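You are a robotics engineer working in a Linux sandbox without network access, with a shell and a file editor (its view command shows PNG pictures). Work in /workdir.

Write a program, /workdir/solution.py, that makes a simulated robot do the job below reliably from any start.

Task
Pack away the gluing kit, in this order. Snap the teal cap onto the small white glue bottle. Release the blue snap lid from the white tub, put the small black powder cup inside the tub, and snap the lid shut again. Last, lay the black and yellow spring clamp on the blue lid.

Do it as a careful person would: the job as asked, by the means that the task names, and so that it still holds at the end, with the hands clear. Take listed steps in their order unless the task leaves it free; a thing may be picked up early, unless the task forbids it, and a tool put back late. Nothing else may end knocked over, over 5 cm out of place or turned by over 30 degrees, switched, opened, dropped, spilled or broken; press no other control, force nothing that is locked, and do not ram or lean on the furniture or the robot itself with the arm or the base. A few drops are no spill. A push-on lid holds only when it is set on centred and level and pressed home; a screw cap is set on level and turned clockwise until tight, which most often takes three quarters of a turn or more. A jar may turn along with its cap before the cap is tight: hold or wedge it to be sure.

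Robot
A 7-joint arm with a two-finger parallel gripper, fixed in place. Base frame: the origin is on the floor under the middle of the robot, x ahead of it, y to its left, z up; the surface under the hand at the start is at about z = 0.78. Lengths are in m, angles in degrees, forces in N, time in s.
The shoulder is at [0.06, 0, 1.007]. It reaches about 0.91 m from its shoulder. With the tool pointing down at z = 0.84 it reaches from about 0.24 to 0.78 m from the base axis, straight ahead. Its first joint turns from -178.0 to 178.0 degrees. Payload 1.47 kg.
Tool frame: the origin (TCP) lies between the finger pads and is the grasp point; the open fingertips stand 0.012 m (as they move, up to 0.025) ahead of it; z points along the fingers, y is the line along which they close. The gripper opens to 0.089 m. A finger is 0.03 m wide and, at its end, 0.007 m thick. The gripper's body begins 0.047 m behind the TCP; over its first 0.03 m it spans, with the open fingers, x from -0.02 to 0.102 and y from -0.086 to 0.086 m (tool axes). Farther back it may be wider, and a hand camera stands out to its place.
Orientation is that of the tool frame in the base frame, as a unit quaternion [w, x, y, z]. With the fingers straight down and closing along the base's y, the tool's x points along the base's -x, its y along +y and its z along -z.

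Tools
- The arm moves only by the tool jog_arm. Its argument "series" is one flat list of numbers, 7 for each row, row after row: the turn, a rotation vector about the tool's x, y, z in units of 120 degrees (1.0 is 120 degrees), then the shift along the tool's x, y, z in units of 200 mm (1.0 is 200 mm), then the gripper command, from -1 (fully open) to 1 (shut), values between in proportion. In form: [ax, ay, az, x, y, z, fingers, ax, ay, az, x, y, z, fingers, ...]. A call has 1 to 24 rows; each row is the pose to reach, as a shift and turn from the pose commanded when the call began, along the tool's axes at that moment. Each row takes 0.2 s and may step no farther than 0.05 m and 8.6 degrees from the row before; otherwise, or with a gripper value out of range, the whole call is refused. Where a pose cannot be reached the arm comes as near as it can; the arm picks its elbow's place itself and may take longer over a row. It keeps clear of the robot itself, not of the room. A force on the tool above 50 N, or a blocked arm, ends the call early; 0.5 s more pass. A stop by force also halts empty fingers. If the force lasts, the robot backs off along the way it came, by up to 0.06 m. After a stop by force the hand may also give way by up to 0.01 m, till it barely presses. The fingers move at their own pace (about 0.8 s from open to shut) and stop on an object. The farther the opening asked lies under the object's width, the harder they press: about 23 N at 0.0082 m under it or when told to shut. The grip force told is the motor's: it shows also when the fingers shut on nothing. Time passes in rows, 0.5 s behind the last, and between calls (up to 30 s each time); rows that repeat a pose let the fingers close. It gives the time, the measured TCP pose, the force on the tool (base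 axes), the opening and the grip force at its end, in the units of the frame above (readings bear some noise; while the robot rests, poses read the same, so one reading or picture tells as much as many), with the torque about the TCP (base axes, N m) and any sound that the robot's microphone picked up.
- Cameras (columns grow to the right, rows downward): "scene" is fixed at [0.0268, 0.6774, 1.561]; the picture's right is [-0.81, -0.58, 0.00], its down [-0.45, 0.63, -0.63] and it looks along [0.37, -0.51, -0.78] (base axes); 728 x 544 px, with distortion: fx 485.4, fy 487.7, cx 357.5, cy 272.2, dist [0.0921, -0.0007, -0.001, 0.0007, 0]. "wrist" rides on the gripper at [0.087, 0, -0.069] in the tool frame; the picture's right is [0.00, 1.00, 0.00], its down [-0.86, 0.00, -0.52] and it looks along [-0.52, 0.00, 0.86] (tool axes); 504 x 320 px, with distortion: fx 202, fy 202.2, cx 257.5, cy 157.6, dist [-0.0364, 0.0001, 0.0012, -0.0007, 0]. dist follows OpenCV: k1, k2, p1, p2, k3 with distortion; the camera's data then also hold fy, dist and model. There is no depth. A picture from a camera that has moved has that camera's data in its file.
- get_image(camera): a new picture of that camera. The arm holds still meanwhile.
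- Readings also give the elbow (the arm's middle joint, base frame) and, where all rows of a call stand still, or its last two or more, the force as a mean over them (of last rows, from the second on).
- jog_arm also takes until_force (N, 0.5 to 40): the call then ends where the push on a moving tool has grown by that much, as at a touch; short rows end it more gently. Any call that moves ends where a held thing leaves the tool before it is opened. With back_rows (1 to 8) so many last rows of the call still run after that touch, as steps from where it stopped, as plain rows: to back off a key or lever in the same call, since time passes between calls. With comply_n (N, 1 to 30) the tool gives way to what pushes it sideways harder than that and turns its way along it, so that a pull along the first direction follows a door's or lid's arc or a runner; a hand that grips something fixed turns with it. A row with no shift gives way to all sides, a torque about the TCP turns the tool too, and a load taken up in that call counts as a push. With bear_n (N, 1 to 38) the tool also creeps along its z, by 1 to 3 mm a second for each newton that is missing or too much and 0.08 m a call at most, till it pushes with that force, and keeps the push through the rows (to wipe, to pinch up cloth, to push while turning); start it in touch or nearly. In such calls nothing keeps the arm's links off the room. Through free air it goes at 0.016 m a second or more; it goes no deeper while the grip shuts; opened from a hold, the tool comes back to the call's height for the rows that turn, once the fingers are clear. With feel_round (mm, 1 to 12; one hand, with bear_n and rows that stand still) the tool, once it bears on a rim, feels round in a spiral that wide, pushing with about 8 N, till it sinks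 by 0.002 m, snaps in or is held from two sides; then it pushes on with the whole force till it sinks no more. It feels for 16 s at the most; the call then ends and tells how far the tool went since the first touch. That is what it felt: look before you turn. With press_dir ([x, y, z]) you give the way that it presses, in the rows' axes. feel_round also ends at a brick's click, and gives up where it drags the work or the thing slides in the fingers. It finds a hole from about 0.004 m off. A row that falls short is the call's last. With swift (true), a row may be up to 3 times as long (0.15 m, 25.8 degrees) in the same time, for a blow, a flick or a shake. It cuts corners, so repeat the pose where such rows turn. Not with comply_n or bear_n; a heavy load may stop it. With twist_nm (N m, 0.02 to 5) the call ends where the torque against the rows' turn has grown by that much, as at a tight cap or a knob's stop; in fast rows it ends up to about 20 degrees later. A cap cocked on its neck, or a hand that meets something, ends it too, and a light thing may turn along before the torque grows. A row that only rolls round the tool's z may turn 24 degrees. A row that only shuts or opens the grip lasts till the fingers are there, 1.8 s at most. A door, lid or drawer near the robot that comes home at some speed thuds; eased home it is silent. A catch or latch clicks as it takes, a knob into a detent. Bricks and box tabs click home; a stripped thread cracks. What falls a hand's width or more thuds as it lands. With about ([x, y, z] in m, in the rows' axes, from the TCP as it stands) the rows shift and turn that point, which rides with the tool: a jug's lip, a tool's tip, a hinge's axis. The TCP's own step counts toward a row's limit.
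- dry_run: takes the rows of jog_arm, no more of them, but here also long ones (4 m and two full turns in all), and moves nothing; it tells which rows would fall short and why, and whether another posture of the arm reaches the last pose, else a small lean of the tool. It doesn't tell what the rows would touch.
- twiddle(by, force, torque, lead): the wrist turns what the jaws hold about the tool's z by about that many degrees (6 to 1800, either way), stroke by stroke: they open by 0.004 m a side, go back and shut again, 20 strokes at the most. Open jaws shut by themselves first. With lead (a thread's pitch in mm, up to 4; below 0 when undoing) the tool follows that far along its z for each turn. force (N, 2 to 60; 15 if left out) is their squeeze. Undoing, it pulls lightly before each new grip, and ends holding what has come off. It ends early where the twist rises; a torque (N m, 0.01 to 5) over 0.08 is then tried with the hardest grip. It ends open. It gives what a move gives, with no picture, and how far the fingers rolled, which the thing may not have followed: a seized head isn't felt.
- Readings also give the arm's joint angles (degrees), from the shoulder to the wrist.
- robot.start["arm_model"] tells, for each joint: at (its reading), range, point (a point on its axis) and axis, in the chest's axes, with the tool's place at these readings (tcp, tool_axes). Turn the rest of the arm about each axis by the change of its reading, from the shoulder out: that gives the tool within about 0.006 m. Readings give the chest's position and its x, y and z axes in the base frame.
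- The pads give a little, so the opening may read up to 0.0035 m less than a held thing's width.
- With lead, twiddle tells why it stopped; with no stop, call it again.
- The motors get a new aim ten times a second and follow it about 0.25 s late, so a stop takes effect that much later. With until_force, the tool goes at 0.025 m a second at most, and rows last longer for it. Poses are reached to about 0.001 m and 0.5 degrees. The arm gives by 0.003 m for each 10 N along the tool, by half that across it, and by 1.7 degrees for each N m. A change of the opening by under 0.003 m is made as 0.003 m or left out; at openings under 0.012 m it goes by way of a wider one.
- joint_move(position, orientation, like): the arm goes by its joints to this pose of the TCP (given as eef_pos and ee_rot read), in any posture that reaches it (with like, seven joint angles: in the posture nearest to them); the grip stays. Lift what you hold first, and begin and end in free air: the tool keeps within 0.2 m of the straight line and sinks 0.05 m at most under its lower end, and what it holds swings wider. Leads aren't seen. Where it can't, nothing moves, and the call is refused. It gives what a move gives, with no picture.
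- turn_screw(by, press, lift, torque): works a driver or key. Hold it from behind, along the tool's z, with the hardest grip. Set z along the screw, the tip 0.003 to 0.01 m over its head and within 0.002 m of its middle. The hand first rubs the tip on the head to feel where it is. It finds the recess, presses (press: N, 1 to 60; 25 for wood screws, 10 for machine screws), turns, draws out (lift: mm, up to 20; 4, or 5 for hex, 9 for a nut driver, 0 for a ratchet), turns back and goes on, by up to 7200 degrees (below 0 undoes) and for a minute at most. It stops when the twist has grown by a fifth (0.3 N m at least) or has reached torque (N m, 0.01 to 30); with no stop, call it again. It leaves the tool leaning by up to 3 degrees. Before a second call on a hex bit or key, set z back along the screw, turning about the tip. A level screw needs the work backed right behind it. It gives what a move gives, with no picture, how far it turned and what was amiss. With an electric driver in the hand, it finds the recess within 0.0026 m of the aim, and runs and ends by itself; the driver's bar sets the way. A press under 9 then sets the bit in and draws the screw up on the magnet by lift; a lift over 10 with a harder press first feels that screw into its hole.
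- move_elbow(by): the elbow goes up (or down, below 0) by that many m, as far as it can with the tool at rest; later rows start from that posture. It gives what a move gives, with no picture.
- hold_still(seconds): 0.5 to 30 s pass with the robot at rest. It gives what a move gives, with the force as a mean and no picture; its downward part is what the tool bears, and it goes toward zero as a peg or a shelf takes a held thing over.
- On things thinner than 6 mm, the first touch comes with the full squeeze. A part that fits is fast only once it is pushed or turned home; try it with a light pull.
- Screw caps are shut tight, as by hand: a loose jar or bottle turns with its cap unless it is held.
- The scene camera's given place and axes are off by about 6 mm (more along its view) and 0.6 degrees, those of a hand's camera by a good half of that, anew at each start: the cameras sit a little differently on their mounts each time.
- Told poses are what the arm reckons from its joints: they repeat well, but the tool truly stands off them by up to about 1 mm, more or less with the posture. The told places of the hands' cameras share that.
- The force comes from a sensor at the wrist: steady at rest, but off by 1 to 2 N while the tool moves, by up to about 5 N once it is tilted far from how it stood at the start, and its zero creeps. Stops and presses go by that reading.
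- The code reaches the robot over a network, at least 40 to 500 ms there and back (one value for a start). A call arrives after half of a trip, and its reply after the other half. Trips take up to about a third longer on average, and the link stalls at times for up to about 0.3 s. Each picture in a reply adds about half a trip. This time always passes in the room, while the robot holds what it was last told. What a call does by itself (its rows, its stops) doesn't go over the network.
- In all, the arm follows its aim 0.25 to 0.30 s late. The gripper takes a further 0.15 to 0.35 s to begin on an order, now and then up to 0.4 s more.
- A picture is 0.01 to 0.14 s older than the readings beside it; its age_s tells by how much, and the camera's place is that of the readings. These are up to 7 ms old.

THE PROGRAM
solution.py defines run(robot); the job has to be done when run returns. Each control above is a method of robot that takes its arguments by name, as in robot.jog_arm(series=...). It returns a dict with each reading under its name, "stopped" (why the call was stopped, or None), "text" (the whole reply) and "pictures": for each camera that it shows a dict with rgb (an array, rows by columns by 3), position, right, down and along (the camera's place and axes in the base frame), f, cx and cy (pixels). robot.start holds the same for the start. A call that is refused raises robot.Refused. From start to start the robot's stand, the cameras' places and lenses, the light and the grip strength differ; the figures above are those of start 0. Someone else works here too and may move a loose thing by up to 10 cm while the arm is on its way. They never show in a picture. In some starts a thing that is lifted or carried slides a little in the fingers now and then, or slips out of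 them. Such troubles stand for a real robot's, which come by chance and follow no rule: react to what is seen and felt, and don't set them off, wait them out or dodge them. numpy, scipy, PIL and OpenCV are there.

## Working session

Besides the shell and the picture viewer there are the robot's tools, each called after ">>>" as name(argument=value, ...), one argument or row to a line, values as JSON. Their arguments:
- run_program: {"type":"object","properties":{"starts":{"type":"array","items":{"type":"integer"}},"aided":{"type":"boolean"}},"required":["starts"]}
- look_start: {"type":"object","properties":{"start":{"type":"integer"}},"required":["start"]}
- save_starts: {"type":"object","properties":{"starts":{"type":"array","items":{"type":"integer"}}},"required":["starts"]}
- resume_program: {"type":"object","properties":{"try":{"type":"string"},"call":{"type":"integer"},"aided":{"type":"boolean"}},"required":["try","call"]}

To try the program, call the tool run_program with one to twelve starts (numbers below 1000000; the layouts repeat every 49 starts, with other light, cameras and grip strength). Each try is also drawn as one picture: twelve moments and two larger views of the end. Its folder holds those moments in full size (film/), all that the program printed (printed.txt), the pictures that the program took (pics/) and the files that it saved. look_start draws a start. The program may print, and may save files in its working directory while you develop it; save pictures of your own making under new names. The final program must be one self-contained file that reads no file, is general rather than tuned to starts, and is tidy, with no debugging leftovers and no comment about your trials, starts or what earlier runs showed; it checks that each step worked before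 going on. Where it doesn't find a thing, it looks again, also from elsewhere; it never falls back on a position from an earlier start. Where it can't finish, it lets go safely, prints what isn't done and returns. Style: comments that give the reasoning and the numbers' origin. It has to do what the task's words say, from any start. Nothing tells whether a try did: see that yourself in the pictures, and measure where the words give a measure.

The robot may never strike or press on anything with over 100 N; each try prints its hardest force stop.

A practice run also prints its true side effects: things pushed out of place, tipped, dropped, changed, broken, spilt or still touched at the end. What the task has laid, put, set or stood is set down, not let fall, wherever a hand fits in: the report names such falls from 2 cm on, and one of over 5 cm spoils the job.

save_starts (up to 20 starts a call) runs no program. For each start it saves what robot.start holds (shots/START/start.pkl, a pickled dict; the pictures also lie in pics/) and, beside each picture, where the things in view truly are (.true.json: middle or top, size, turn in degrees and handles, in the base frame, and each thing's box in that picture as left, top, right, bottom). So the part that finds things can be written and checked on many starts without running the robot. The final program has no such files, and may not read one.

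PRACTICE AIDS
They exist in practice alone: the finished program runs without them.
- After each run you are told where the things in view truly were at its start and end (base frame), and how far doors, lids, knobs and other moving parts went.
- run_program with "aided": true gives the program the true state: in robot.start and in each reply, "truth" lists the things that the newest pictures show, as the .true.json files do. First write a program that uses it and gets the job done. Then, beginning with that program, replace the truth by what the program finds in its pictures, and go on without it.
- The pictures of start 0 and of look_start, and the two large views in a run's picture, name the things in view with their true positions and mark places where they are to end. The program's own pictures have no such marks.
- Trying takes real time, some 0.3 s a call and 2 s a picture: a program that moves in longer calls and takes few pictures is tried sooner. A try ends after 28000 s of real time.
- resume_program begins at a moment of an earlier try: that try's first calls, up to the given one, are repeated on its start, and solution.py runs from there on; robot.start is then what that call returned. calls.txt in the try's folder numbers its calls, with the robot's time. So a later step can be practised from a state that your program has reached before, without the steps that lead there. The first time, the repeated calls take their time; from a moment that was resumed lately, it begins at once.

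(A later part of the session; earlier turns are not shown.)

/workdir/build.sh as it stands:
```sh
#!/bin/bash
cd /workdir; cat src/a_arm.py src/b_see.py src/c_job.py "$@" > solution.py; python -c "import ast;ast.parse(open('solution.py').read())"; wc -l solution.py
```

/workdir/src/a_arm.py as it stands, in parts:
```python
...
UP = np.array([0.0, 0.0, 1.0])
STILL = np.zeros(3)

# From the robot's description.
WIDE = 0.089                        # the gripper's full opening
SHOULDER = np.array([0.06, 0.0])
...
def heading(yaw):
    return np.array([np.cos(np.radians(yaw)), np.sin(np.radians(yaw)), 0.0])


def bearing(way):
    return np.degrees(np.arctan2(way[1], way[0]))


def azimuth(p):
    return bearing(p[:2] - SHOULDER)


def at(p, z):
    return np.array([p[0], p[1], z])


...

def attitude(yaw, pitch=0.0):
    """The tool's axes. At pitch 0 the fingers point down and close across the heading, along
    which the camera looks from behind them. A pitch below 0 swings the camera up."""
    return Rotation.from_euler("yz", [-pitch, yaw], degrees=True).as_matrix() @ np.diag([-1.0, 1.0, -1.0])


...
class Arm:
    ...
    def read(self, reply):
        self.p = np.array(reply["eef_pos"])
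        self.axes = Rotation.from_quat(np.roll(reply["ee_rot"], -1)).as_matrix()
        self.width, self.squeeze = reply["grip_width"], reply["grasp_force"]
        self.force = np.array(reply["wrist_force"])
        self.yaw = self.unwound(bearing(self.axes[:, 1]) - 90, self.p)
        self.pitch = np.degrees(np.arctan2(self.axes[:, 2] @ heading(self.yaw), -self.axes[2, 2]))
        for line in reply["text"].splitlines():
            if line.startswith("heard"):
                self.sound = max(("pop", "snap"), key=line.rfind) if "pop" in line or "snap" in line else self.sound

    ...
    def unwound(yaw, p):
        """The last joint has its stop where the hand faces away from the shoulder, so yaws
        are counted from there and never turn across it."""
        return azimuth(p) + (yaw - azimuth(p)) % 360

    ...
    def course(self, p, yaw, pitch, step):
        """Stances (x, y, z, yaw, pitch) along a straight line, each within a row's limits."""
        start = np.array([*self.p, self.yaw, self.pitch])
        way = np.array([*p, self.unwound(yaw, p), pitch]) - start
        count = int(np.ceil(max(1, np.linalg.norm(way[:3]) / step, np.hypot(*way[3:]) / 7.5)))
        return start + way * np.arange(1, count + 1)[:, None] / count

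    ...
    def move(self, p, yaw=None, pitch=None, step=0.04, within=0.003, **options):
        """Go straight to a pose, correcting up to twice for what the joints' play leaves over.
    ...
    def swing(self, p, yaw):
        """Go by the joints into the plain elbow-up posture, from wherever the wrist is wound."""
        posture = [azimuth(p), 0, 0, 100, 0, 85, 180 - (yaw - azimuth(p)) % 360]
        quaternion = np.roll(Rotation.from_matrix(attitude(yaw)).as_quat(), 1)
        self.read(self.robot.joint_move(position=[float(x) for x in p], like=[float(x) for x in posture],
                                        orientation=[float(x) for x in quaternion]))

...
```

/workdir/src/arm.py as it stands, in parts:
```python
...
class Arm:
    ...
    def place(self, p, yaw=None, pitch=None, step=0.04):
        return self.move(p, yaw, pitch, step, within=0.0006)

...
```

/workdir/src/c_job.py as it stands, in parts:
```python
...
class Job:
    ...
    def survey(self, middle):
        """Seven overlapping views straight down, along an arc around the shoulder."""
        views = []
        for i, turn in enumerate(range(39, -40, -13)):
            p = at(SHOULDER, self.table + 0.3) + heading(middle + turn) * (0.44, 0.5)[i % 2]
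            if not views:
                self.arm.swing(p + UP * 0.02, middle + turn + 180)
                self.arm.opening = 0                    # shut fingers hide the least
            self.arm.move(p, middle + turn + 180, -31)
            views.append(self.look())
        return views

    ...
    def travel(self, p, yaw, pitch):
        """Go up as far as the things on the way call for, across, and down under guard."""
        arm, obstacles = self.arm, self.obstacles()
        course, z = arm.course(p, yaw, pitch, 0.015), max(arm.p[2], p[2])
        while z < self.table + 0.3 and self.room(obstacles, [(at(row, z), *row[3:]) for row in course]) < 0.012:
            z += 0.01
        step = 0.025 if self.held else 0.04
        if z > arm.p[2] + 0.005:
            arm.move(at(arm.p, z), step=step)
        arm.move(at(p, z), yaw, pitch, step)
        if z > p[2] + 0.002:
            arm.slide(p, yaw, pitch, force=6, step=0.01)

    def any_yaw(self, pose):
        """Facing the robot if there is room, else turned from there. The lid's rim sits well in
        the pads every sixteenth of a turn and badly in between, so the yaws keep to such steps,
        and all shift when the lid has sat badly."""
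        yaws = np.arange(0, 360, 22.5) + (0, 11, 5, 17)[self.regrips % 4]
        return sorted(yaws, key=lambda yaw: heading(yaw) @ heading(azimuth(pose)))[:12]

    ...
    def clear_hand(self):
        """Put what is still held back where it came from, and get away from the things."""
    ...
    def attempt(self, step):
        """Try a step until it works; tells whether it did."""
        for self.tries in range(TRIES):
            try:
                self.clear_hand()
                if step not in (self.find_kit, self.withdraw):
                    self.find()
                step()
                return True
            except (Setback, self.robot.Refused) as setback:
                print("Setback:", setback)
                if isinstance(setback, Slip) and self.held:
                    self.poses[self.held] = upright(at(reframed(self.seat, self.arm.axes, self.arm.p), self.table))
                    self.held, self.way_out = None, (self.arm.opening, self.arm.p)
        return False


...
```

```bash
cd /workdir && cp -r src src_bak_046 && python - <<'EOF'
import re
a=open('src/a_arm.py').read()
a=a.replace('''STILL = np.zeros(3)
''','''STILL = np.zeros(3)
DOWNWARD = np.diag([-1.0, 1.0, -1.0])       # the tool's axes with the fingers straight down
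''')
a=a.replace('''def attitude(yaw, pitch=0.0):''','''def attitude(yaw, pitch=0.0, roll=0.0):''')
a=a.replace('''    return Rotation.from_euler("yz", [-pitch, yaw], degrees=True).as_matrix() @ np.diag([-1.0, 1.0, -1.0])''',
'''    return Rotation.from_euler("yxz", [-pitch, roll, yaw], degrees=True).as_matrix() @ DOWNWARD''')
a=a.replace('''        self.yaw = self.unwound(bearing(self.axes[:, 1]) - 90, self.p)
        self.pitch = np.degrees(np.arctan2(self.axes[:, 2] @ heading(self.yaw), -self.axes[2, 2]))
''','''        back, self.roll, yaw = Rotation.from_matrix(self.axes @ DOWNWARD).as_euler("yxz", degrees=True)
        self.yaw, self.pitch = self.unwound(yaw, self.p), -back
''')
a=a.replace('''        """Stances (x, y, z, yaw, pitch) along a straight line, each within a row's limits."""
        start = np.array([*self.p, self.yaw, self.pitch])
        way = np.array([*p, self.unwound(yaw, p), pitch]) - start
        count = int(np.ceil(max(1, np.linalg.norm(way[:3]) / step, np.hypot(*way[3:]) / 7.5)))
''','''        """Stances (x, y, z, yaw, pitch, roll) along a straight line, each within a row's limits.
        Any roll, as a move that fell short may leave, is undone on the way."""
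        start = np.array([*self.p, self.yaw, self.pitch, self.roll])
        way = np.array([*p, self.unwound(yaw, p), pitch, 0]) - start
        count = int(np.ceil(max(1, np.linalg.norm(way[:3]) / step, (np.hypot(*way[3:5]) + abs(way[5])) / 7.5)))
''')
open('src/a_arm.py','w').write(a)
c=open('src/c_job.py').read()
c=c.replace("[(at(row, z), *row[3:]) for row in course]","[(at(row, z), *row[3:5]) for row in course]")
c=c.replace('''            if not views:
                self.arm.swing(p + UP * 0.02, middle + turn + 180)
                self.arm.opening = 0                    # shut fingers hide the least
''','''            if not views:
                self.unwind(p)
                self.arm.opening = 0                    # shut fingers hide the least
''')
c=c.replace('''    def any_yaw(self, pose):''','''    def unwind(self, p):
        """Take the plain posture high over a place. The joints' way may sag by 50 mm."""
        z = self.table + 0.32
        if self.arm.p[2] < z - 0.01:
            self.arm.move(at(self.arm.p, z))
        self.arm.swing(at(p, z), azimuth(p) + 180)

    def any_yaw(self, pose):''')
c=c.replace('''                self.clear_hand()
                if step not in (self.find_kit, self.withdraw):
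''','''                self.clear_hand()
                if self.tries % 3 == 2:         # the posture may be at fault
                    self.unwind(at(SHOULDER, 0) + heading(azimuth(self.arm.p)) * 0.45)
                if step not in (self.find_kit, self.withdraw):
''')
open('src/c_job.py','w').write(c)
EOF
diff -r src src_bak_046 | grep -c '^[<>]'; ./build.sh src/z_dev.py; cat sum.sh; cat moved.py | head -40
```

```text
31
1129 solution.py
#!/bin/bash
# short summary of the logs of a run number
for d in /workdir/runs/$1_*; do echo "== $(basename $d) $(tail -1 $d/log.txt)"; grep -E "^Setback|Not done|Traceback|left the tool|^The gl" $d/log.txt | cut -c1-130 | uniq -c; done
import json,glob,sys,numpy as np
for d in sorted(glob.glob('runs/%s*'%sys.argv[1])):
    try: V=json.load(open(d+'/views.json'))
    except Exception: continue
    for a,b in zip(V,V[1:]):
        for n,t in a['T'].items():
            m=np.linalg.norm(np.array(t['centre'])-b['T'][n]['centre'])
            if m>.012 and not a['held'] and not b['held']: print(d,a['name'],n,'moved %.0f'%(m*1e3),t,b['T'][n])
```

>>> run_program(
  starts=[60,61,62,63,64,65,66,67,68,69,70,71],
)

```text
start 60: the program ran to its end; ended at 510 s after 279 calls; force stops 0; side effects: none; picture: runs/046_start60/film.png
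truly, at the start (base frame, m): instant glue bottle middle [0.679, 0.029, 0.823], turned -45.0 degrees; soda tub middle [0.438, 0.156, 0.815], turned -45.0 degrees; small powder cup middle [0.544, 0.262, 0.796], turned -45.0 degrees; spring clamp middle [0.285, 0.425, 0.792], turned -45.0 degrees; tub lid middle [0.438, 0.156, 0.848], turned -45.0 degrees; marked pipe middle [0.276, 0.601, 0.848], turned -45.0 degrees
truly, at the end (base frame, m): instant glue bottle middle [0.68, 0.029, 0.823], turned -45.0 degrees; soda tub middle [0.434, 0.157, 0.815], turned -45.0 degrees; spring clamp middle [0.447, 0.138, 0.865], turned -157.0 degrees; tub lid middle [0.434, 0.157, 0.848], turned -68.0 degrees; pipe lamp body middle [0.494, 0.437, 0.836], turned -69.0 degrees; glue cap middle [0.68, 0.029, 0.86], turned -155.0 degrees
truly, parts that move: test lamp switch turns from -12 (shut) to 12 (open) degrees: -12 at the start, -12 to -12 on the way, -12 at the end
Setback: the held thing slipped out of the fingers
The gluing kit is packed away.

start 61: the program ran to its end; ended at 401 s after 251 calls; force stops 0; side effects: none; picture: runs/046_start61/film.png
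truly, at the start (base frame, m): instant glue bottle middle [0.643, 0.064, 0.823], turned -45.0 degrees; soda tub middle [0.403, 0.191, 0.815], turned -45.0 degrees; small powder cup middle [0.509, 0.297, 0.796], turned -45.0 degrees; spring clamp middle [0.25, 0.46, 0.792], turned -45.0 degrees; tub lid middle [0.403, 0.191, 0.848], turned -45.0 degrees; marked pipe middle [0.24, 0.636, 0.848], turned -45.0 degrees; pipe lamp body middle [0.458, 0.473, 0.836], turned -69.0 degrees; pipe cradle middle [0.24, 0.636, 0.798], turned -45.0 degrees
truly, at the end (base frame, m): instant glue bottle middle [0.644, 0.065, 0.823], turned -45.0 degrees; soda tub middle [0.398, 0.19, 0.815], turned -46.0 degrees; spring clamp middle [0.411, 0.174, 0.865], turned -157.0 degrees; tub lid middle [0.398, 0.19, 0.848], turned -70.0 degrees; glue cap middle [0.644, 0.065, 0.86], turned -26.0 degrees; pipe lamp body middle [0.458, 0.473, 0.836], turned -69.0 degrees; teaspoon middle [0.739, 0.152, 0.787], turned 37.0 degrees
The gluing kit is packed away.

start 62: the program ran to its end; ended at 450 s after 262 calls; force stops 0; side effects: none; picture: runs/046_start62/film.png
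truly, at the start (base frame, m): instant glue bottle middle [0.643, 0.135, 0.823], turned -45.0 degrees; soda tub middle [0.403, 0.262, 0.815], turned -45.0 degrees; small powder cup middle [0.509, 0.368, 0.796], turned -45.0 degrees; spring clamp middle [0.25, 0.531, 0.792], turned -45.0 degrees; tub lid middle [0.403, 0.262, 0.848], turned -45.0 degrees; pipe lamp body middle [0.458, 0.543, 0.836], turned -69.0 degrees; marked pipe middle [0.24, 0.707, 0.848], turned -45.0 degrees
truly, at the end (base frame, m): instant glue bottle middle [0.644, 0.135, 0.823], turned -45.0 degrees; soda tub middle [0.399, 0.261, 0.815], turned -44.0 degrees; spring clamp middle [0.414, 0.246, 0.865], turned -135.0 degrees; tub lid middle [0.399, 0.261, 0.848], turned -44.0 degrees; pipe lamp body middle [0.458, 0.543, 0.836], turned -69.0 degrees; glue cap middle [0.644, 0.135, 0.86], turned -24.0 degrees
The gluing kit is packed away.

start 63: the program ran to its end; ended at 393 s after 253 calls; force stops 0; side effects: none; picture: runs/046_start63/film.png
truly, at the start (base frame, m): instant glue bottle middle [0.679, 0.099, 0.823], turned -45.0 degrees; soda tub middle [0.438, 0.226, 0.815], turned -45.0 degrees; small powder cup middle [0.544, 0.333, 0.796], turned -45.0 degrees; spring clamp middle [0.285, 0.495, 0.792], turned -45.0 degrees; tub lid middle [0.438, 0.226, 0.848], turned -45.0 degrees; marked pipe middle [0.276, 0.672, 0.848], turned -45.0 degrees; pipe lamp body middle [0.494, 0.508, 0.836], turned -69.0 degrees; pipe cradle middle [0.276, 0.672, 0.798], turned -45.0 degrees
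truly, at the end (base frame, m): instant glue bottle middle [0.679, 0.099, 0.823], turned -45.0 degrees; soda tub middle [0.434, 0.227, 0.815], turned -44.0 degrees; spring clamp middle [0.445, 0.207, 0.865], turned -158.0 degrees; tub lid middle [0.434, 0.227, 0.848], turned -43.0 degrees; glue cap middle [0.679, 0.099, 0.86], turned -45.0 degrees; pipe lamp body middle [0.494, 0.508, 0.836], turned -69.0 degrees; teaspoon middle [0.774, 0.188, 0.787], turned 37.0 degrees
The gluing kit is packed away.

start 64: the program ran to its end; ended at 345 s after 192 calls; force stops 0; side effects: none; picture: runs/046_start64/film.png
truly, at the start (base frame, m): instant glue bottle middle [0.714, 0.135, 0.823], turned -45.0 degrees; soda tub middle [0.474, 0.262, 0.815], turned -45.0 degrees; small powder cup middle [0.58, 0.368, 0.796], turned -45.0 degrees; spring clamp middle [0.32, 0.531, 0.792], turned -45.0 degrees; tub lid middle [0.474, 0.262, 0.848], turned -45.0 degrees; marked pipe middle [0.311, 0.707, 0.848], turned -45.0 degrees
truly, at the end (base frame, m): instant glue bottle middle [0.715, 0.135, 0.823], turned -45.0 degrees; soda tub middle [0.473, 0.264, 0.815], turned -45.0 degrees; small powder cup middle [0.58, 0.368, 0.796], turned -45.0 degrees; spring clamp middle [0.32, 0.531, 0.792], turned -45.0 degrees; tub lid middle [0.676, 0.319, 0.785], turned -66.0 degrees; glue cap middle [0.715, 0.135, 0.86], turned -21.0 degrees; teaspoon middle [0.81, 0.223, 0.787], turned 37.0 degrees; pipe lamp body middle [0.529, 0.543, 0.836], turned -69.0 degrees
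Setback: the arm can't reach the place
Setback: the arm can't reach the place
Setback: the arm can't reach the place
Setback: the arm can't reach the place
Setback: the arm can't reach the place
Setback: the arm can't reach the place
Setback: the arm can't reach the place
Setback: the arm can't reach the place
Setback: the arm can't reach the place
Setback: the arm can't reach the place
Setback: the arm can't reach the place
Setback: the arm can't reach the place
Setback: the arm can't reach the place
Setback: the arm can't reach the place
Setback: the arm can't reach the place
Setback: the arm can't reach the place
Setback: the arm can't reach the place
Setback: the arm can't reach the place
Setback: the arm can't reach the place
Setback: the arm can't reach the place
Not done: release the lid and take it off; put the powder cup into the tub; snap the lid shut; lay the clamp on the lid

start 65: the program ran to its end; ended at 377 s after 256 calls; force stops 0; side effects: none; picture: runs/046_start65/film.png
truly, at the start (base frame, m): instant glue bottle middle [0.679, 0.029, 0.823], turned -45.0 degrees; soda tub middle [0.438, 0.156, 0.815], turned -45.0 degrees; small powder cup middle [0.544, 0.262, 0.796], turned -45.0 degrees; spring clamp middle [0.285, 0.425, 0.792], turned -45.0 degrees; tub lid middle [0.438, 0.156, 0.848], turned -45.0 degrees; glue cap middle [0.608, -0.042, 0.794], turned -45.0 degrees
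truly, at the end (base frame, m): instant glue bottle middle [0.68, 0.027, 0.823], turned -45.0 degrees; soda tub middle [0.431, 0.157, 0.815], turned -48.0 degrees; spring clamp middle [0.439, 0.137, 0.865], turned -157.0 degrees; tub lid middle [0.431, 0.157, 0.848], turned -94.0 degrees; pipe lamp body middle [0.494, 0.437, 0.836], turned -69.0 degrees; glue cap middle [0.68, 0.027, 0.86], turned -31.0 degrees
truly, parts that move: test lamp switch turns from -12 (shut) to 12 (open) degrees: -12 at the start, -12 to -12 on the way, -12 at the end
The gluing kit is packed away.

start 66: the program ran to its end; ended at 394 s after 250 calls; force stops 0; side effects: none; picture: runs/046_start66/film.png
truly, at the start (base frame, m): instant glue bottle middle [0.643, 0.064, 0.823], turned -45.0 degrees; soda tub middle [0.403, 0.191, 0.815], turned -45.0 degrees; small powder cup middle [0.509, 0.297, 0.796], turned -45.0 degrees; spring clamp middle [0.25, 0.46, 0.792], turned -45.0 degrees; tub lid middle [0.403, 0.191, 0.848], turned -45.0 degrees; glue cap middle [0.573, -0.007, 0.794], turned -45.0 degrees
truly, at the end (base frame, m): instant glue bottle middle [0.644, 0.064, 0.823], turned -45.0 degrees; soda tub middle [0.396, 0.191, 0.815], turned -46.0 degrees; spring clamp middle [0.406, 0.171, 0.865], turned -157.0 degrees; tub lid middle [0.396, 0.191, 0.848], turned -69.0 degrees; glue cap middle [0.644, 0.064, 0.86], turned -44.0 degrees; pipe lamp body middle [0.458, 0.473, 0.836], turned -69.0 degrees; teaspoon middle [0.739, 0.152, 0.787], turned 37.0 degrees
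truly, parts that move: test lamp switch turns from -12 (shut) to 12 (open) degrees: -12 at the start, -12 to -12 on the way, -12 at the end
The gluing kit is packed away.

start 67: the program ran to its end; ended at 428 s after 254 calls; force stops 0; side effects: none; picture: runs/046_start67/film.png
truly, at the start (base frame, m): instant glue bottle middle [0.643, 0.135, 0.823], turned -45.0 degrees; soda tub middle [0.403, 0.262, 0.815], turned -45.0 degrees; small powder cup middle [0.509, 0.368, 0.796], turned -45.0 degrees; spring clamp middle [0.25, 0.531, 0.792], turned -45.0 degrees; tub lid middle [0.403, 0.262, 0.848], turned -45.0 degrees; glue cap middle [0.573, 0.064, 0.794], turned -45.0 degrees
truly, at the end (base frame, m): instant glue bottle middle [0.644, 0.135, 0.823], turned -45.0 degrees; soda tub middle [0.401, 0.261, 0.815], turned -45.0 degrees; spring clamp middle [0.416, 0.245, 0.865], turned -135.0 degrees; tub lid middle [0.401, 0.261, 0.848], turned -45.0 degrees; pipe lamp body middle [0.458, 0.543, 0.836], turned -69.0 degrees; glue cap middle [0.644, 0.135, 0.86], turned -22.0 degrees
truly, parts that move: kitchen scale tare button slides from 0 (shut) to 2 (open) mm: -0 at the start, -0 to -0 on the way, -0 at the end; test lamp switch turns from -12 (shut) to 12 (open) degrees: -12 at the start, -12 to -12 on the way, -12 at the end
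The gluing kit is packed away.

start 68: the program ran to its end; ended at 474 s after 306 calls; force stops 0; side effects: none; picture: runs/046_start68/film.png
truly, at the start (base frame, m): instant glue bottle middle [0.679, 0.099, 0.823], turned -45.0 degrees; soda tub middle [0.438, 0.226, 0.815], turned -45.0 degrees; small powder cup middle [0.544, 0.333, 0.796], turned -45.0 degrees; spring clamp middle [0.285, 0.495, 0.792], turned -45.0 degrees; tub lid middle [0.438, 0.226, 0.848], turned -45.0 degrees
truly, at the end (base frame, m): instant glue bottle middle [0.68, 0.1, 0.823], turned -44.0 degrees; soda tub middle [0.431, 0.226, 0.815], turned -44.0 degrees; spring clamp middle [0.439, 0.206, 0.865], turned -157.0 degrees; tub lid middle [0.431, 0.226, 0.848], turned -67.0 degrees; glue cap middle [0.68, 0.1, 0.86], turned -45.0 degrees; pipe lamp body middle [0.494, 0.508, 0.836], turned -69.0 degrees; teaspoon middle [0.774, 0.188, 0.787], turned 37.0 degrees
Setback: the top of the blue lid is not at the height it should be
The gluing kit is packed away.

start 69: the program ran to its end; ended at 465 s after 286 calls; force stops 0; side effects: none; picture: runs/046_start69/film.png
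truly, at the start (base frame, m): instant glue bottle middle [0.714, 0.135, 0.823], turned -45.0 degrees; soda tub middle [0.474, 0.262, 0.815], turned -45.0 degrees; small powder cup middle [0.58, 0.368, 0.796], turned -45.0 degrees; spring clamp middle [0.32, 0.531, 0.792], turned -45.0 degrees; tub lid middle [0.474, 0.262, 0.848], turned -45.0 degrees; glue cap middle [0.643, 0.064, 0.794], turned -45.0 degrees
truly, at the end (base frame, m): instant glue bottle middle [0.715, 0.136, 0.823], turned -45.0 degrees; soda tub middle [0.458, 0.254, 0.815], turned -57.0 degrees; spring clamp middle [0.476, 0.239, 0.865], turned -146.0 degrees; tub lid middle [0.458, 0.254, 0.848], turned -57.0 degrees; pipe lamp body middle [0.529, 0.543, 0.836], turned -69.0 degrees; glue cap middle [0.715, 0.136, 0.86], turned -26.0 degrees
truly, parts that move: kitchen scale tare button slides from 0 (shut) to 2 (open) mm: -0 at the start, -0 to -0 on the way, -0 at the end
Setback: the lid doesn't sit deep enough in the jaws
The gluing kit is packed away.

start 70: the program ran to its end; ended at 398 s after 264 calls; force stops 0; side effects: none; picture: runs/046_start70/film.png
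truly, at the start (base frame, m): instant glue bottle middle [0.679, 0.029, 0.823], turned -45.0 degrees; soda tub middle [0.438, 0.156, 0.815], turned -45.0 degrees; small powder cup middle [0.544, 0.262, 0.796], turned -45.0 degrees; spring clamp middle [0.285, 0.425, 0.792], turned -45.0 degrees; tub lid middle [0.438, 0.156, 0.848], turned -45.0 degrees; glue cap middle [0.608, -0.042, 0.794], turned -45.0 degrees; teaspoon middle [0.774, 0.117, 0.787], turned 37.0 degrees; pipe lamp body middle [0.494, 0.437, 0.836], turned -69.0 degrees
truly, at the end (base frame, m): instant glue bottle middle [0.68, 0.027, 0.823], turned -45.0 degrees; soda tub middle [0.433, 0.155, 0.815], turned -44.0 degrees; spring clamp middle [0.443, 0.133, 0.865], turned -158.0 degrees; tub lid middle [0.433, 0.155, 0.848], turned -67.0 degrees; pipe lamp body middle [0.494, 0.437, 0.836], turned -69.0 degrees
truly, parts that move: kitchen scale tare button slides from 0 (shut) to 2 (open) mm: -0 at the start, -0 to -0 on the way, -0 at the end; test lamp switch turns from -12 (shut) to 12 (open) degrees: -12 at the start, -12 to -12 on the way, -12 at the end
The gluing kit is packed away.

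start 71: the program ran to its end; ended at 942 s after 526 calls; force stops 0; side effects: soda tub/cap was dropped, not set down; picture: runs/046_start71/film.png
truly, at the start (base frame, m): instant glue bottle middle [0.643, 0.064, 0.823], turned -45.0 degrees; soda tub middle [0.403, 0.191, 0.815], turned -45.0 degrees; small powder cup middle [0.509, 0.297, 0.796], turned -45.0 degrees; spring clamp middle [0.25, 0.46, 0.792], turned -45.0 degrees; tub lid middle [0.403, 0.191, 0.848], turned -45.0 degrees; glue cap middle [0.573, -0.007, 0.794], turned -45.0 degrees
truly, at the end (base frame, m): instant glue bottle middle [0.645, 0.064, 0.823], turned -45.0 degrees; soda tub middle [0.413, 0.199, 0.815], turned -46.0 degrees; small powder cup middle [0.414, 0.198, 0.805], turned -44.0 degrees; spring clamp middle [0.25, 0.46, 0.792], turned -45.0 degrees; tub lid middle [0.375, 0.189, 0.854], turned -133.0 degrees; glue cap middle [0.645, 0.064, 0.86], turned -45.0 degrees; pipe lamp body middle [0.458, 0.473, 0.836], turned -69.0 degrees; teaspoon middle [0.739, 0.152, 0.787], turned 37.0 degrees
Setback: the lid doesn't sit deep enough in the jaws
Setback: the lid doesn't sit deep enough in the jaws
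Setback: the held thing slipped out of the fingers
Setback: the lid doesn't sit deep enough in the jaws
Setback: the held thing slipped out of the fingers
Setback: the lid doesn't sit deep enough in the jaws
Setback: the hand met something on its way
Setback: the hand met something on its way
Setback: the held thing slipped out of the fingers
Setback: the held thing slipped out of the fingers
Setback: the held thing slipped out of the fingers
Setback: the blue lid is not at the height it should be
Setback: the held thing slipped out of the fingers
Not done: snap the lid shut; lay the clamp on the lid
```

```bash
cd /workdir && d=runs/046_start64; cut -c1-220 $d/log.txt | sed -n '14,75p'; tail -75 $d/calls.log | cut -c1-190 | head -60
```

```text
 112.7 #51   search teal cap v18 score 0.66 [0.643 0.064 0.78  0.    0.    0.   ]  0.7s
 120.7 #55   confirm teal cap edged 0.90 seen 1.00 rel 1.00 
 125.9 #57 approach teal cap  | p [0.6435 0.0634 0.0379] yaw 180(174) pitch -0.2 w 0.0400 f 0
 129.3 #59 grip 0 -> w 0.0136 f 23.8
 131.9 #61 check_grip teal cap seat [-0.7 -0.3 38.2] pitch -0.2 
 136.4 #65 check_grip teal cap seat [-0.7 -0.3 38.2] pitch -0.2 
 136.4 #65   confirm glue bottle edged 0.85 seen 0.94 rel 1.00 
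 140.6 #67 approach glue bottle  | p [0.7142 0.1346 0.1136] yaw 202(191) pitch -0.4 w 0.0136 f 24
 144.6 #69 touch the teal cap off 0.3 mm
 147.8 #71 grip 0.04 -> w 0.0396 f 0.1
 149.5 #72 leave 
 153.5 #76   search teal cap v23 score 0.75 [0.714 0.135 0.847 0.    0.    0.   ]  0.6s
 158.8 #80   confirm teal cap edged 0.95 seen 0.63 rel 1.00 
 160.7 #81 approach teal cap  | p [0.7142 0.1352 0.1355] yaw 203(191) pitch -0.2 w 0.0000 f 19
 165.2 #83 touch the top of the teal cap off -0.2 mm
 173.0 #87 SOUND ['heard: snap'] None
 177.6 #89 leave 
 182.6 #93   search blue lid v26 score 0.87 [0.473 0.261 0.843 0.002 0.017 0.   ]  0.7s
 194.2 #97   confirm blue lid edged 0.90 seen 1.00 rel 1.00 
 201.0 #99 approach blue lid  | p [0.4764 0.2488 0.0436] yaw 282(251) pitch -78.0 w 0.0888 f 0
 204.8 #101 grip 0 -> w 0.0780 f 23.3
 215.4 #107 SOUND ['heard: pop'] None
 223.1 #110 grip 0.089 -> w 0.0888 f 0.1
 230.0 #113 leave 
 235.9 #117   search blue lid v29 score 0.88 [0.474 0.264 0.844 0.002 0.009 0.   ]  0.7s
 242.4 #121   confirm blue lid edged 0.90 seen 1.00 rel 1.00 
 249.6 #124 approach blue lid  | p [0.4955 0.2735 0.0759] yaw 202(170) pitch -0.4 w 0.0888 f 0
 252.8 #126 grip 0.083 -> w 0.0888 f 17.6
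 252.8 #127   depth 23.9 
 255.1 #129 check_grip blue lid seat [-24.    0.1  12.2] pitch -1.0 
 255.1 #130 parking_stance (array([0.69985117, 0.31888998, 0.80749179]), np.float64(180.0), np.float64(-1.0343449695936353))
 268.6 #134 touch the blue lid off 0.3 mm
 271.8 #136 grip 0.089 -> w 0.0888 f 0.1
 275.4 #138   ! leave Setback("the arm can't reach the place") p [0.7117 0.318  0.0587] yaw 180(154) pitch -1.3 w 0.0888 f 0
Setback: the arm can't reach the place
 278.5 #140 grip 0.083 -> w 0.0827 f 0.1
 282.1 #142   ! leave Setback("the arm can't reach the place") p [0.6986 0.3184 0.1276] yaw 180(154) pitch -1.3 w 0.0827 f 0
Setback: the arm can't reach the place
 285.6 #145 leave 
Setback: the arm can't reach the place
 292.7 #151   search blue lid v34 score 0.88 [ 0.675  0.319  0.779 -0.001  0.015  0.   ]  0.8s
 295.8 #153   ! approach Setback("the arm can't reach the place") p [0.6738 0.3345 0.1602] yaw 205(176) pitch 0.1 w 0.0888 f 0
Setback: the arm can't reach the place
 299.9 #157   search blue lid v36 score 0.89 [0.675 0.319 0.779 0.001 0.012 0.   ]  0.8s
 303.2 #159   ! approach Setback("the arm can't reach the place") p [0.6898 0.3062 0.1604] yaw 204(178) pitch -0.3 w 0.0888 f 0
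Setback: the arm can't reach the place
Setback: the arm can't reach the place
 309.6 #165   search blue lid v38 score 0.89 [ 0.675  0.319  0.779 -0.004  0.018  0.   ]  0.9s
 313.4 #167   ! approach Setback("the arm can't reach the place") p [0.6757 0.334  0.1595] yaw 204(176) pitch -0.1 w 0.0888 f 0
Setback: the arm can't reach the place
 317.5 #171   search blue lid v40 score 0.89 [0.675 0.319 0.779 0.006 0.018 0.   ]  0.9s
 321.0 #173   ! approach Setback("the arm can't reach the place") p [0.6897 0.3055 0.1602] yaw 205(179) pitch 0.0 w 0.0888 f 0
Setback: the arm can't reach the place
Setback: the arm can't reach the place
 329.2 #180   search blue lid v42 score 0.89 [ 0.675  0.319  0.779 -0.001  0.012  0.   ]  0.8s
 332.6 #182   ! approach Setback("the arm can't reach the place") p [0.6745 0.3341 0.1597] yaw 204(176) pitch 0.0 w 0.0888 f 0
Setback: the arm can't reach the place
Setback: the arm can't reach the place
Setback: the arm can't reach the place
Setback: the arm can't reach the place
Setback: the arm can't reach the place
Setback: the arm can't reach the place
#118 235.9 dry_run 1 {} None F None w None 
#119 239.4 jog_arm 4 {} [0.511, 0.279, 0.9399] F [0.3, -0.4, -0.1] w 0.0888 
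#120 242.4 jog_arm 6 {'until_force': 6} [0.5111, 0.2786, 0.8961] F [0.4, -0.7, 0.1] w 0.0888 
#121 242.4 get_image 0 {} None F None w None 
#122 244.4 jog_arm 2 {} [0.5113, 0.2797, 0.8959] F [0.3, -0.6, 0.3] w 0.0888 
#123 247.5 jog_arm 11 {'until_force': 2.5} [0.5106, 0.2786, 0.8563] F [0.1, -0.5, 0.3] w 0.0888 
#124 249.6 jog_arm 6 {'until_force': 2.5} [0.4955, 0.2735, 0.8558] F [0.1, -0.7, 0.0] w 0.0888 
#125 251.2 jog_arm 1 {} [0.4954, 0.2736, 0.8563] F [0.1, -0.6, 0.6] w 0.0888 
#126 252.8 jog_arm 3 {} [0.4953, 0.2736, 0.8563] F [0.1, -0.5, 0.8] w 0.0888 
#127 252.8 get_image 0 {} None F None w None 
#128 255.1 jog_arm 4 {} [0.4951, 0.2736, 0.8894] F [0.1, -0.4, 0.0] w 0.0888 
#129 255.1 get_image 0 {} None F None w None 
#130 255.1 dry_run 2 {} None F None w None 
#131 259.5 jog_arm 10 {} [0.7003, 0.3184, 0.8883] F [-0.2, -0.9, 0.0] w 0.0888 
#132 263.9 jog_arm 10 {'until_force': 6} [0.6996, 0.3193, 0.8081] F [0.2, -0.5, 0.3] w 0.0888 
#133 267.0 jog_arm 13 {'until_force': 2.5} [0.7002, 0.3193, 0.7928] F [-0.2, -1.3, 0.7] w 0.0888 stopped in row 10: the force on the tool changed by as much 
#134 268.6 jog_arm 5 {'until_force': 3.0} [0.7001, 0.3192, 0.7928] F [0.2, -0.6, 0.7] w 0.0888 stopped in row 3: the force on the tool changed by as much a
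#135 270.3 jog_arm 1 {} [0.7001, 0.3191, 0.7928] F [-0.1, -0.8, 0.2] w 0.0888 
#136 271.8 jog_arm 3 {} [0.7, 0.3192, 0.7928] F [0.0, -0.7, 0.4] w 0.0888 
#137 273.6 jog_arm 4 {} [0.7135, 0.3189, 0.7922] F [0.2, -0.8, 0.6] w 0.0888 
#138 275.4 jog_arm 9 {} [0.7117, 0.318, 0.8386] F [0.0, -0.3, -0.4] w 0.0888 
#139 276.9 jog_arm 1 {} [0.7118, 0.3181, 0.839] F [0.2, -0.5, -0.2] w 0.0827 
#140 278.5 jog_arm 3 {} [0.7118, 0.3181, 0.839] F [0.1, -0.4, -0.3] w 0.0827 
#141 280.1 jog_arm 3 {} [0.6997, 0.3194, 0.8393] F [0.0, -0.5, -0.3] w 0.0827 
#142 282.1 jog_arm 7 {} [0.6986, 0.3184, 0.9075] F [-0.1, -0.8, -0.3] w 0.0827 
#143 283.4 jog_arm 3 {} [0.6969, 0.318, 0.9159] F [-0.3, -0.8, 0.7] w 0.0827 
#144 284.5 jog_arm 3 {} [0.6968, 0.3186, 0.9212] F [-0.3, -0.4, -0.2] w 0.0827 
#145 285.6 jog_arm 2 {} [0.6958, 0.318, 0.925] F [-0.5, -0.6, 0.2] w 0.0827 
#146 286.7 jog_arm 6 {} [0.6953, 0.3171, 0.9294] F [0.0, -0.8, 0.1] w 0.0827 
#147 288.5 jog_arm 2 {} [0.6932, 0.3157, 0.9395] F [0.0, -0.7, 0.3] w 0.0888 
#148 290.5 jog_arm 5 {} [0.6604, 0.2671, 0.941] F [0.2, -0.4, 0.1] w 0.0888 
#149 290.5 get_image 0 {} None F None w None 
#150 292.7 jog_arm 3 {} [0.6228, 0.3362, 0.9402] F [-0.1, -0.6, -0.1] w 0.0888 
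#151 292.7 get_image 0 {} None F None w None 
#152 292.7 dry_run 2 {} None F None w None 
#153 295.8 jog_arm 4 {} [0.6738, 0.3345, 0.9401] F [-0.2, -0.8, 0.5] w 0.0888 
#154 297.5 jog_arm 3 {} [0.6207, 0.336, 0.9401] F [-0.1, -0.8, 0.3] w 0.0888 
#155 297.5 get_image 0 {} None F None w None 
#156 299.9 jog_arm 4 {} [0.6579, 0.2644, 0.9402] F [0.0, -0.9, 0.4] w 0.0888 
#157 299.9 get_image 0 {} None F None w None 
#158 299.9 dry_run 2 {} None F None w None 
#159 303.2 jog_arm 4 {} [0.6898, 0.3062, 0.9403] F [-0.2, -0.5, 0.2] w 0.0888 
#160 304.3 jog_arm 5 {} [0.6884, 0.3048, 0.9467] F [0.1, -0.6, 0.3] w 0.0888 
#161 306.1 jog_arm 3 {} [0.6582, 0.2653, 0.9473] F [-0.2, -0.6, 0.0] w 0.0888 
#162 307.5 jog_arm 2 {'until_force': 6} [0.6578, 0.2654, 0.9392] F [-0.2, -0.8, 0.3] w 0.0888 
#163 307.5 get_image 0 {} None F None w None 
#164 309.6 jog_arm 3 {} [0.6207, 0.3358, 0.9398] F [0.3, -0.7, 0.2] w 0.0888 
#165 309.6 get_image 0 {} None F None w None 
#166 309.6 dry_run 2 {} None F None w None 
#167 313.4 jog_arm 4 {} [0.6757, 0.334, 0.9394] F [-0.1, -0.3, 0.0] w 0.0888 
#168 315.1 jog_arm 3 {} [0.6205, 0.3359, 0.9408] F [-0.1, -0.3, -0.3] w 0.0888 
#169 315.1 get_image 0 {} None F None w None 
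#170 317.5 jog_arm 4 {} [0.6584, 0.2639, 0.94] F [-0.4, -0.8, -0.2] w 0.0888 
#171 317.5 get_image 0 {} None F None w None 
#172 317.5 dry_run 2 {} None F None w None 
#173 321.0 jog_arm 4 {} [0.6897, 0.3055, 0.9401] F [0.1, -0.7, -0.5] w 0.0888 
#174 322.2 jog_arm 5 {} [0.6881, 0.304, 0.9491] F [0.6, -0.7, -0.1] w 0.0888 
#175 324.0 jog_arm 3 {} [0.6581, 0.2654, 0.9502] F [0.3, -0.9, -0.1] w 0.0888 
#176 325.5 jog_arm 3 {'until_force': 6} [0.6574, 0.2651, 0.939] F [0.1, -1.0, 0.4] w 0.0888 
#177 326.8 jog_arm 2 {'until_force': 6} [0.6586, 0.2644, 0.9402] F [0.1, -0.6, 0.1] w 0.0888 
```

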